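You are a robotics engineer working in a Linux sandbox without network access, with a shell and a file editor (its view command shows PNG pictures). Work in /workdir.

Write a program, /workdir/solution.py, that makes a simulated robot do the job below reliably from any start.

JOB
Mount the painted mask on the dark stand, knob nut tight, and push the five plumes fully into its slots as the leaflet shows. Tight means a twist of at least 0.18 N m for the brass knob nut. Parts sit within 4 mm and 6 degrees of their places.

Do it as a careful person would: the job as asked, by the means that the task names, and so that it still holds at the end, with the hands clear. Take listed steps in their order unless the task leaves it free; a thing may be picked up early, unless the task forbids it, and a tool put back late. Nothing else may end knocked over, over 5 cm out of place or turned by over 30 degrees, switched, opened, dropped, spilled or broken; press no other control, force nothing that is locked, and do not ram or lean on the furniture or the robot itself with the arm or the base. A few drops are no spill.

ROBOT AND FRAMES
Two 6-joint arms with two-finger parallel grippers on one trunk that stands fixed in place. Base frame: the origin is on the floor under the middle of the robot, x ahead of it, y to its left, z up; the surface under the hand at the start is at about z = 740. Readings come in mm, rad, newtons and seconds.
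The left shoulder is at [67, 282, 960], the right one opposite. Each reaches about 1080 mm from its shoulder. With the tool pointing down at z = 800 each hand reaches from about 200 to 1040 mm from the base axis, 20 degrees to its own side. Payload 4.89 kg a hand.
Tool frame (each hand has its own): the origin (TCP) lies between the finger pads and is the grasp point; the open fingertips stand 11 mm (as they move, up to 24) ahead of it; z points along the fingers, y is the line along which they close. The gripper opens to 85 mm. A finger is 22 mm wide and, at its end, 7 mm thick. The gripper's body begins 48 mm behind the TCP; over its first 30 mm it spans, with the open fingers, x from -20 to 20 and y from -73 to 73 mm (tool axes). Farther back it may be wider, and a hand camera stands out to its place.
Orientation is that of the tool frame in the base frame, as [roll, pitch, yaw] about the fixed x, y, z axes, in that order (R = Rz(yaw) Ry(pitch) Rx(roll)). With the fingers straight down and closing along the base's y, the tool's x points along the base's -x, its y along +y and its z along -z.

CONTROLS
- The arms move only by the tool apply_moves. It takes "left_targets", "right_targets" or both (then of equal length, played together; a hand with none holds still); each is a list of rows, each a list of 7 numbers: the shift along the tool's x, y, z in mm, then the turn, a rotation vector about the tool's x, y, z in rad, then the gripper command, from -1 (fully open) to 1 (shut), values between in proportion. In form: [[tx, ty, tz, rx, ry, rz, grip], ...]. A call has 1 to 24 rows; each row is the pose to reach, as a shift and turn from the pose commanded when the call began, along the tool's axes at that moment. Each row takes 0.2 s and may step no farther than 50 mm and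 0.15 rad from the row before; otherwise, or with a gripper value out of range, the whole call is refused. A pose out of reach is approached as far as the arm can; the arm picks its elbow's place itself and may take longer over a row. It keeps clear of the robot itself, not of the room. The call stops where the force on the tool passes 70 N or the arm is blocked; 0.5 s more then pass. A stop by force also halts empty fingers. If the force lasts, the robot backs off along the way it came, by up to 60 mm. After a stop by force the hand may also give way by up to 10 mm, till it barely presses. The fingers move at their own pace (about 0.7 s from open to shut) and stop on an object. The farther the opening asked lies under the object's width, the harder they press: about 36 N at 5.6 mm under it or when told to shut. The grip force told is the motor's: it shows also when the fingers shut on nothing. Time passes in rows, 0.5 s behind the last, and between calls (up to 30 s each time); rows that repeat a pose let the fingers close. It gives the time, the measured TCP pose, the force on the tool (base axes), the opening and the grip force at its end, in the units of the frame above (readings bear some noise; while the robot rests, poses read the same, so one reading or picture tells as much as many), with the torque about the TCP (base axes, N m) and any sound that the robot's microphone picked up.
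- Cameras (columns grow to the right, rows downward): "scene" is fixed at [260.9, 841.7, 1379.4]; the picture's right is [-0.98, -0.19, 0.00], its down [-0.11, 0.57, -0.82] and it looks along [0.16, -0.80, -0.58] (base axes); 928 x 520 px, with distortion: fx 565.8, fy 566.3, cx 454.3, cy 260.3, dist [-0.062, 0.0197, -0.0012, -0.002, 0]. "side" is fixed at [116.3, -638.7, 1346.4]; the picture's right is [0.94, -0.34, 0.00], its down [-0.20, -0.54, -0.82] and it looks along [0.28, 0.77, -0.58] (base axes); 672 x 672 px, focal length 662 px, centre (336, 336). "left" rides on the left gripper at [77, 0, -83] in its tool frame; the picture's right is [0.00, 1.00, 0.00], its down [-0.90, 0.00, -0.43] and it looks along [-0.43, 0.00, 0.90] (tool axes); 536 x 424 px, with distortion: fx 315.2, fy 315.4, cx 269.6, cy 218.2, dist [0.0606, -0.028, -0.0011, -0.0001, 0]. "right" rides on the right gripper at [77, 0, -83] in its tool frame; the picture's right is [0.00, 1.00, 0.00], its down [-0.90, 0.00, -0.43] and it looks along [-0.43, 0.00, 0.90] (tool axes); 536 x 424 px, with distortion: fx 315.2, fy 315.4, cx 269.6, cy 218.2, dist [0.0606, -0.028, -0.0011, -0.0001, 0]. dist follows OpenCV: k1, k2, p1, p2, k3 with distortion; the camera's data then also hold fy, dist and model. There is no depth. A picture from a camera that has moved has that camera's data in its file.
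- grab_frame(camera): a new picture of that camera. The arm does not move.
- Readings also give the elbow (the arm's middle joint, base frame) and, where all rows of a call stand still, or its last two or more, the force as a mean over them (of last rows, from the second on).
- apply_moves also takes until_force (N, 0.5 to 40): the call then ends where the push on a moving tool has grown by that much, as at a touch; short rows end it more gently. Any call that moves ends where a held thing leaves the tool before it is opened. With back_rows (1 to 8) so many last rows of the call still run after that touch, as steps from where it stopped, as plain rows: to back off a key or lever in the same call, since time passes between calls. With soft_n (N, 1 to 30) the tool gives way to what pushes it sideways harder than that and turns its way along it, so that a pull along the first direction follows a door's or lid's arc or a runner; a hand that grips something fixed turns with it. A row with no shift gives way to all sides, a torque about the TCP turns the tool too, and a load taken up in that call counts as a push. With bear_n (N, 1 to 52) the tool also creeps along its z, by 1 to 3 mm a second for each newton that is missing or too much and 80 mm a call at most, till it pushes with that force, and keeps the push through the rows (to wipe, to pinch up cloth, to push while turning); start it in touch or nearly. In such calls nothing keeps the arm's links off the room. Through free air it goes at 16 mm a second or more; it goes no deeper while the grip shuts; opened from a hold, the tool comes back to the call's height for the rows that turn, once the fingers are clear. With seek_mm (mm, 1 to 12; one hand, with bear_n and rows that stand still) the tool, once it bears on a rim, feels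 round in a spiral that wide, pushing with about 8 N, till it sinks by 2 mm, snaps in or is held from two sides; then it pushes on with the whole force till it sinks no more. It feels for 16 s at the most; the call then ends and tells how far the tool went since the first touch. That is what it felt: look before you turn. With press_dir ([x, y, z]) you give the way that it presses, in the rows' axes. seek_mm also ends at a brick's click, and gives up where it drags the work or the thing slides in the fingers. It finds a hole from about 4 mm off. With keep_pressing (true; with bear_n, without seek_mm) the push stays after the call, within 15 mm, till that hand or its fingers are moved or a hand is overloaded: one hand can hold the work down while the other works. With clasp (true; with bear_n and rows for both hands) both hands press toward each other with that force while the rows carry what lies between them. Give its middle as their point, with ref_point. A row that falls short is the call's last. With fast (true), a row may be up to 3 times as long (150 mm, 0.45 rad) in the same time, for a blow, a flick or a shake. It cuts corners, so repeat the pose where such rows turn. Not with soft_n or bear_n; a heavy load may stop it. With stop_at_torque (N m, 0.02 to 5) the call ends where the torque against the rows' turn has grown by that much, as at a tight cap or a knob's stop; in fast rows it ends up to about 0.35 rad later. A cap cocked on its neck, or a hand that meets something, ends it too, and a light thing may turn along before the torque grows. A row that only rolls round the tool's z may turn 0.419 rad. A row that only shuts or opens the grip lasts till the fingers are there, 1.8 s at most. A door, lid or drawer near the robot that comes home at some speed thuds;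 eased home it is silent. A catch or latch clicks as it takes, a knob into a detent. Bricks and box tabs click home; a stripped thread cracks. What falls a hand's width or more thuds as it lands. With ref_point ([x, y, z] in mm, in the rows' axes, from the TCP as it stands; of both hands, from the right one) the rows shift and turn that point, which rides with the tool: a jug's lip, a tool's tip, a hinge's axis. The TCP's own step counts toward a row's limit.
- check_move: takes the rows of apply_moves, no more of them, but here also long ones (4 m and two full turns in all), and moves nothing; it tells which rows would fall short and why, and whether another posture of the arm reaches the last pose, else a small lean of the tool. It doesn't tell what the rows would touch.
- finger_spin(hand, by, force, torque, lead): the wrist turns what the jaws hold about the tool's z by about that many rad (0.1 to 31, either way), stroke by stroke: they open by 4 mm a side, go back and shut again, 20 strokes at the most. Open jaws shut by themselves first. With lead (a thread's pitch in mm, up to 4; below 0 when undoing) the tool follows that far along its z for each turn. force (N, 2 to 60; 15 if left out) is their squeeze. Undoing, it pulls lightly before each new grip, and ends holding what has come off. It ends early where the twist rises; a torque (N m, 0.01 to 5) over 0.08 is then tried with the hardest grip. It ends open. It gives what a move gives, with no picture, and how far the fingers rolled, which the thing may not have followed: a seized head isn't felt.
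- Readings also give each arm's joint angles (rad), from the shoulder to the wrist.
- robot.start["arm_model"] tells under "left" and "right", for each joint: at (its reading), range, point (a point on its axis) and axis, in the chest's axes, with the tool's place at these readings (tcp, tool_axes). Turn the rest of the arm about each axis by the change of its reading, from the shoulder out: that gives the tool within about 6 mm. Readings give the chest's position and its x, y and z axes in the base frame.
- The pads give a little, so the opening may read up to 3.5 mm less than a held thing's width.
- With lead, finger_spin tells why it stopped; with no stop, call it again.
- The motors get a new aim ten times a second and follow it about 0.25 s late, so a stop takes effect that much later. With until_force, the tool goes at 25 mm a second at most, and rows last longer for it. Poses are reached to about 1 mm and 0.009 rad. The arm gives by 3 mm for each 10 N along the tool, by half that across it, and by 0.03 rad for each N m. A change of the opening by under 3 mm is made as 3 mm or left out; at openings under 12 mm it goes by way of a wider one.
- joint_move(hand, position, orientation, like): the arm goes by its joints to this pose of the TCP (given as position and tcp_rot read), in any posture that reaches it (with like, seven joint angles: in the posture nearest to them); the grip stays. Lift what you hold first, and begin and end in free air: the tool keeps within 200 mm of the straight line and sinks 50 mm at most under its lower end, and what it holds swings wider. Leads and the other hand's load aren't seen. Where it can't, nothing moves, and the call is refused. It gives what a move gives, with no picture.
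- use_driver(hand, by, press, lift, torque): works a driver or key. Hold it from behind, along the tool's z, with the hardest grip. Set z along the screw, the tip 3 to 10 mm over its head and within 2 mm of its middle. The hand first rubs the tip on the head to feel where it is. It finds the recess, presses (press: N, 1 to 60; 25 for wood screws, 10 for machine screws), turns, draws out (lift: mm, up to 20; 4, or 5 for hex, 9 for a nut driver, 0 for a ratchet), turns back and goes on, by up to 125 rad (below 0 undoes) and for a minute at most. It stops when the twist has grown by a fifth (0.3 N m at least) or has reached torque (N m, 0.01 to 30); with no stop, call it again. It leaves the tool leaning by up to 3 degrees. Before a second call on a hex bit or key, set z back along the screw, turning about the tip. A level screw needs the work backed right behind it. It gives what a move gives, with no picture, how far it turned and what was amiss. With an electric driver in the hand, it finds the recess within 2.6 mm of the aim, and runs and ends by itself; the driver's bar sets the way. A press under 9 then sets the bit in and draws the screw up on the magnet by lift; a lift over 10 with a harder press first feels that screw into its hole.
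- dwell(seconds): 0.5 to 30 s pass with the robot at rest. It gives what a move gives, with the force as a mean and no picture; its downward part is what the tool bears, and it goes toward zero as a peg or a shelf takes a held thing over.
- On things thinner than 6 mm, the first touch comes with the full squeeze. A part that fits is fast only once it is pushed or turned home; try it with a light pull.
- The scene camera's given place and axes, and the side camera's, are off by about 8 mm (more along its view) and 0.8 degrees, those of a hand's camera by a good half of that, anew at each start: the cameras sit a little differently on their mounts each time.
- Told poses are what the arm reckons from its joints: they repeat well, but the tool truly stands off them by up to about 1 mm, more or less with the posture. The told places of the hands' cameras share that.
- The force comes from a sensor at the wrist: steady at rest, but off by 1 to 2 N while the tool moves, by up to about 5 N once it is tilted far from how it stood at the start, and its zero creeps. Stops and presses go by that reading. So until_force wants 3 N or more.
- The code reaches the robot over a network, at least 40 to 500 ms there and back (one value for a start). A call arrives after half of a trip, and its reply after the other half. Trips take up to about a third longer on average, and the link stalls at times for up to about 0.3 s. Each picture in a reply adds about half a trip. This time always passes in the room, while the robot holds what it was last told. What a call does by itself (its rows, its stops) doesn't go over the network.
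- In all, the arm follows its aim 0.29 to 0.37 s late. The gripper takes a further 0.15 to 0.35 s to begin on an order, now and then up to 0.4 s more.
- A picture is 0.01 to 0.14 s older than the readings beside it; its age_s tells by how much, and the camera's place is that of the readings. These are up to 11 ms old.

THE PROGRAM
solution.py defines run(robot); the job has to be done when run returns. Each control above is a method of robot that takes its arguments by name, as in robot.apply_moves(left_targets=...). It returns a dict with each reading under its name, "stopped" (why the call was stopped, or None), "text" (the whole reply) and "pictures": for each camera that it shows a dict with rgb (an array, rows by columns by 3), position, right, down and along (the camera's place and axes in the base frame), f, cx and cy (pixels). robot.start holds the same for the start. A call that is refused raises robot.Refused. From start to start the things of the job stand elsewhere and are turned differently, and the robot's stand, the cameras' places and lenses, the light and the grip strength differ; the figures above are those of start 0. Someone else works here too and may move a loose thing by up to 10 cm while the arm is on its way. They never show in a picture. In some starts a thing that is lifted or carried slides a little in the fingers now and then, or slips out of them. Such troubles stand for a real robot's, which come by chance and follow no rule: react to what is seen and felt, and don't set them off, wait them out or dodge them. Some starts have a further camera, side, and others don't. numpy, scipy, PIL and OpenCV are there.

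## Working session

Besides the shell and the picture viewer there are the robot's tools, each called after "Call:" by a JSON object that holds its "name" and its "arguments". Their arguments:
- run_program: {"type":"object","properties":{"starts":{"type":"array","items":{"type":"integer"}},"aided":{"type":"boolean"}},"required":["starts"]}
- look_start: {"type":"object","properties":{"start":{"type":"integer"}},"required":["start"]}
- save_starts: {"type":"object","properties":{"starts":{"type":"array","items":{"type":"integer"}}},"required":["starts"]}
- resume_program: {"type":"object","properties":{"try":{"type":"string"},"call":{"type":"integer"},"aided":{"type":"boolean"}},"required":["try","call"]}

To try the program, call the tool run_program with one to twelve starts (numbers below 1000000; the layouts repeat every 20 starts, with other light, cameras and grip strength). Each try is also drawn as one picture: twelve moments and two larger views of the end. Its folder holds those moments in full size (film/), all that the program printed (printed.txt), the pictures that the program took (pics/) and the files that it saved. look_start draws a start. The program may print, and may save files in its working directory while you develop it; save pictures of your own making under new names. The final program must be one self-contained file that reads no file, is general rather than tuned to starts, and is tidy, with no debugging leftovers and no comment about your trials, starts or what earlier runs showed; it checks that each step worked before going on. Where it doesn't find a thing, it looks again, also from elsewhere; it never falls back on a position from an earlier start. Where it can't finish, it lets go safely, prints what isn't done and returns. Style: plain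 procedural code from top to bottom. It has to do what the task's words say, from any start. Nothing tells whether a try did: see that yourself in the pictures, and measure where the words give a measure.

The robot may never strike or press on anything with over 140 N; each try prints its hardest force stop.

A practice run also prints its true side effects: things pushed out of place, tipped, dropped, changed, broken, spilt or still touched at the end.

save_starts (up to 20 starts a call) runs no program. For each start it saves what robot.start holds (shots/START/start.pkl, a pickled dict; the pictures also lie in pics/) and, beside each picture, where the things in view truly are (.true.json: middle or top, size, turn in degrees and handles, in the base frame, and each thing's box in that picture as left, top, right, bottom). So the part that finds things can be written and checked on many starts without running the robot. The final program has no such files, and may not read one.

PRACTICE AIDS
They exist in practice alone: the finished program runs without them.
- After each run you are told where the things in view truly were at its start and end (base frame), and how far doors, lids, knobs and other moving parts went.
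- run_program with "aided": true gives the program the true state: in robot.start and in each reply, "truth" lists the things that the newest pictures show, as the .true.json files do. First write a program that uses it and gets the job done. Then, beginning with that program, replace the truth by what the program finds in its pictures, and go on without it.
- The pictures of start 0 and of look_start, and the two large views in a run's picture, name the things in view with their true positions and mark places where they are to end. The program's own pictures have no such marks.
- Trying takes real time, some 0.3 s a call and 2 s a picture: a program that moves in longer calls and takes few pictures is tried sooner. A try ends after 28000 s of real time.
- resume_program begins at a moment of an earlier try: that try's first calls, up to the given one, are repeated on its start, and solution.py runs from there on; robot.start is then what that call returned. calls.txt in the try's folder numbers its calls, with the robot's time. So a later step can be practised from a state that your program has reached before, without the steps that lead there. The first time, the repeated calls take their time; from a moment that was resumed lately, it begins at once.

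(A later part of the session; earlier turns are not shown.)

Call:
{"name": "resume_program", "arguments": {"try": "028_start158", "call": 126, "aided": true}}

```text
start 158: the program ran to its end; ended at 522 s after 74 calls; force stops 0; side effects: pl stand is still touched; pl knob is still touched; picture: runs/045_start158/film.png
truly, at the start (base frame, mm): dark mask stand middle [300.0, 182.0, 821.0], turned -35.0 degrees; painted festival mask middle [399.0, 430.0, 818.0], turned -91.0 degrees; yellow plume middle [403.0, 290.0, 754.0], turned 0.0 degrees; pink plume middle [436.0, 66.0, 753.0], turned -178.0 degrees; purple plume middle [500.0, -144.0, 753.0], turned 97.0 degrees; pink plume middle [348.0, 113.0, 753.0], turned -35.0 degrees; yellow plume middle [256.0, 25.0, 753.0], turned -65.0 degrees; brass knob nut middle [248.0, 365.0, 758.0], turned -17.0 degrees; plume leaflet middle [711.0, 119.0, 873.0], turned -96.0 degrees; plume holder middle [384.0, -60.0, 762.0], turned -91.0 degrees; pale mask rest middle [414.0, 430.0, 801.0], turned -91.0 degrees; plume project board middle [397.0, 195.0, 744.0], turned -91.0 degrees
truly, at the end (base frame, mm): dark mask stand middle [301.0, 186.0, 821.0], turned -35.0 degrees; painted festival mask middle [275.0, 204.0, 850.0], turned -125.0 degrees; yellow plume middle [404.0, 290.0, 753.0], turned 0.0 degrees; pink plume middle [437.0, 67.0, 753.0], turned -178.0 degrees; purple plume middle [502.0, -143.0, 753.0], turned 97.0 degrees; pink plume middle [350.0, 114.0, 753.0], turned -35.0 degrees; yellow plume middle [257.0, 26.0, 753.0], turned -65.0 degrees; brass knob nut middle [301.0, 186.0, 890.0], turned 45.0 degrees; plume project board middle [399.0, 196.0, 744.0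], turned -91.0 degrees; plume holder middle [385.0, -59.0, 762.0], turned -91.0 degrees; pale mask rest middle [416.0, 431.0, 801.0], turned -91.0 degrees; plume leaflet middle [711.0, 119.0, 873.0], turned -96.0 degrees
undone [1.0, 1.0, 13.0, 25.0]
23:0.01 22:0.03 20:0.04 19:0.04 17:0.02 16:0.04 14:0.05 13:0.03 11:-0.02 10:0.02 8:-0.02 7:-0.01 6:0.02 5:0.02 5:0.05 5:0.05 5:0.07 4:0.07 4:0.06 4:0.04 4:0.12 4:0.15 4:0.18 3:0.19 3:0.21 3:0.17 3:0.20 3:0.20 3:0.16 3:0.15
```

Call:
{"name": "resume_program", "arguments": {"try": "028_start155", "call": 135, "aided": true}}

```text
start 155: the program ran to its end; ended at 577 s after 74 calls; force stops 0; side effects: pl stand is still touched; pl knob is still touched; picture: runs/046_start155/film.png
truly, at the start (base frame, mm): dark mask stand middle [286.0, 146.0, 821.0], turned 75.0 degrees; painted festival mask middle [403.0, 375.0, 818.0], turned -90.0 degrees; yellow plume middle [356.0, -322.0, 745.0], turned -37.0 degrees; pink plume middle [368.0, -66.0, 776.0], turned 123.0 degrees; purple plume middle [295.0, -212.0, 753.0], turned 2.0 degrees; pink plume middle [336.0, -220.0, 753.0], turned -168.0 degrees; yellow plume middle [355.0, -257.0, 765.0], turned -52.0 degrees; brass knob nut middle [439.0, 163.0, 758.0], turned -97.0 degrees; plume leaflet middle [731.0, 84.0, 873.0], turned -89.0 degrees; purple ribbon reel middle [415.0, -600.0, 748.0], turned -90.0 degrees; plume project board middle [405.0, 140.0, 744.0], turned -90.0 degrees; plume holder middle [395.0, -115.0, 762.0], turned -90.0 degrees; blue gem packet middle [320.0, -595.0, 748.0], turned -84.0 degrees
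truly, at the end (base frame, mm): dark mask stand middle [287.0, 149.0, 821.0], turned 75.0 degrees; painted festival mask middle [257.0, 157.0, 850.0], turned -105.0 degrees; pink plume middle [369.0, -64.0, 776.0], turned 123.0 degrees; pink plume middle [337.0, -218.0, 753.0], turned -169.0 degrees; brass knob nut middle [287.0, 149.0, 890.0], turned -107.0 degrees; plume project board middle [406.0, 142.0, 744.0], turned -90.0 degrees; plume holder middle [396.0, -113.0, 762.0], turned -90.0 degrees; pale mask rest middle [420.0, 377.0, 801.0], turned -90.0 degrees; plume leaflet middle [731.0, 84.0, 873.0], turned -89.0 degrees
undone [0.0, 1.0, 14.0, 26.0]
24:0.00 23:0.04 21:0.04 20:0.04 18:0.04 17:0.04 15:0.03 14:0.05 12:0.05 11:0.04 10:0.04 8:-0.02 7:0.04 5:0.12 4:0.12 3:0.16 3:0.18 3:0.21 2:0.23 2:0.15 2:0.20 2:0.13 2:0.14 2:0.14 2:0.20 2:0.16 2:0.17 2:0.21 2:0.15 1:0.15
```

```bash
cd /workdir && cp data/solution_028.py solution.py && md5sum solution.py
```

```text
62a062eb002194b39f92dd4d60085850  solution.py
```

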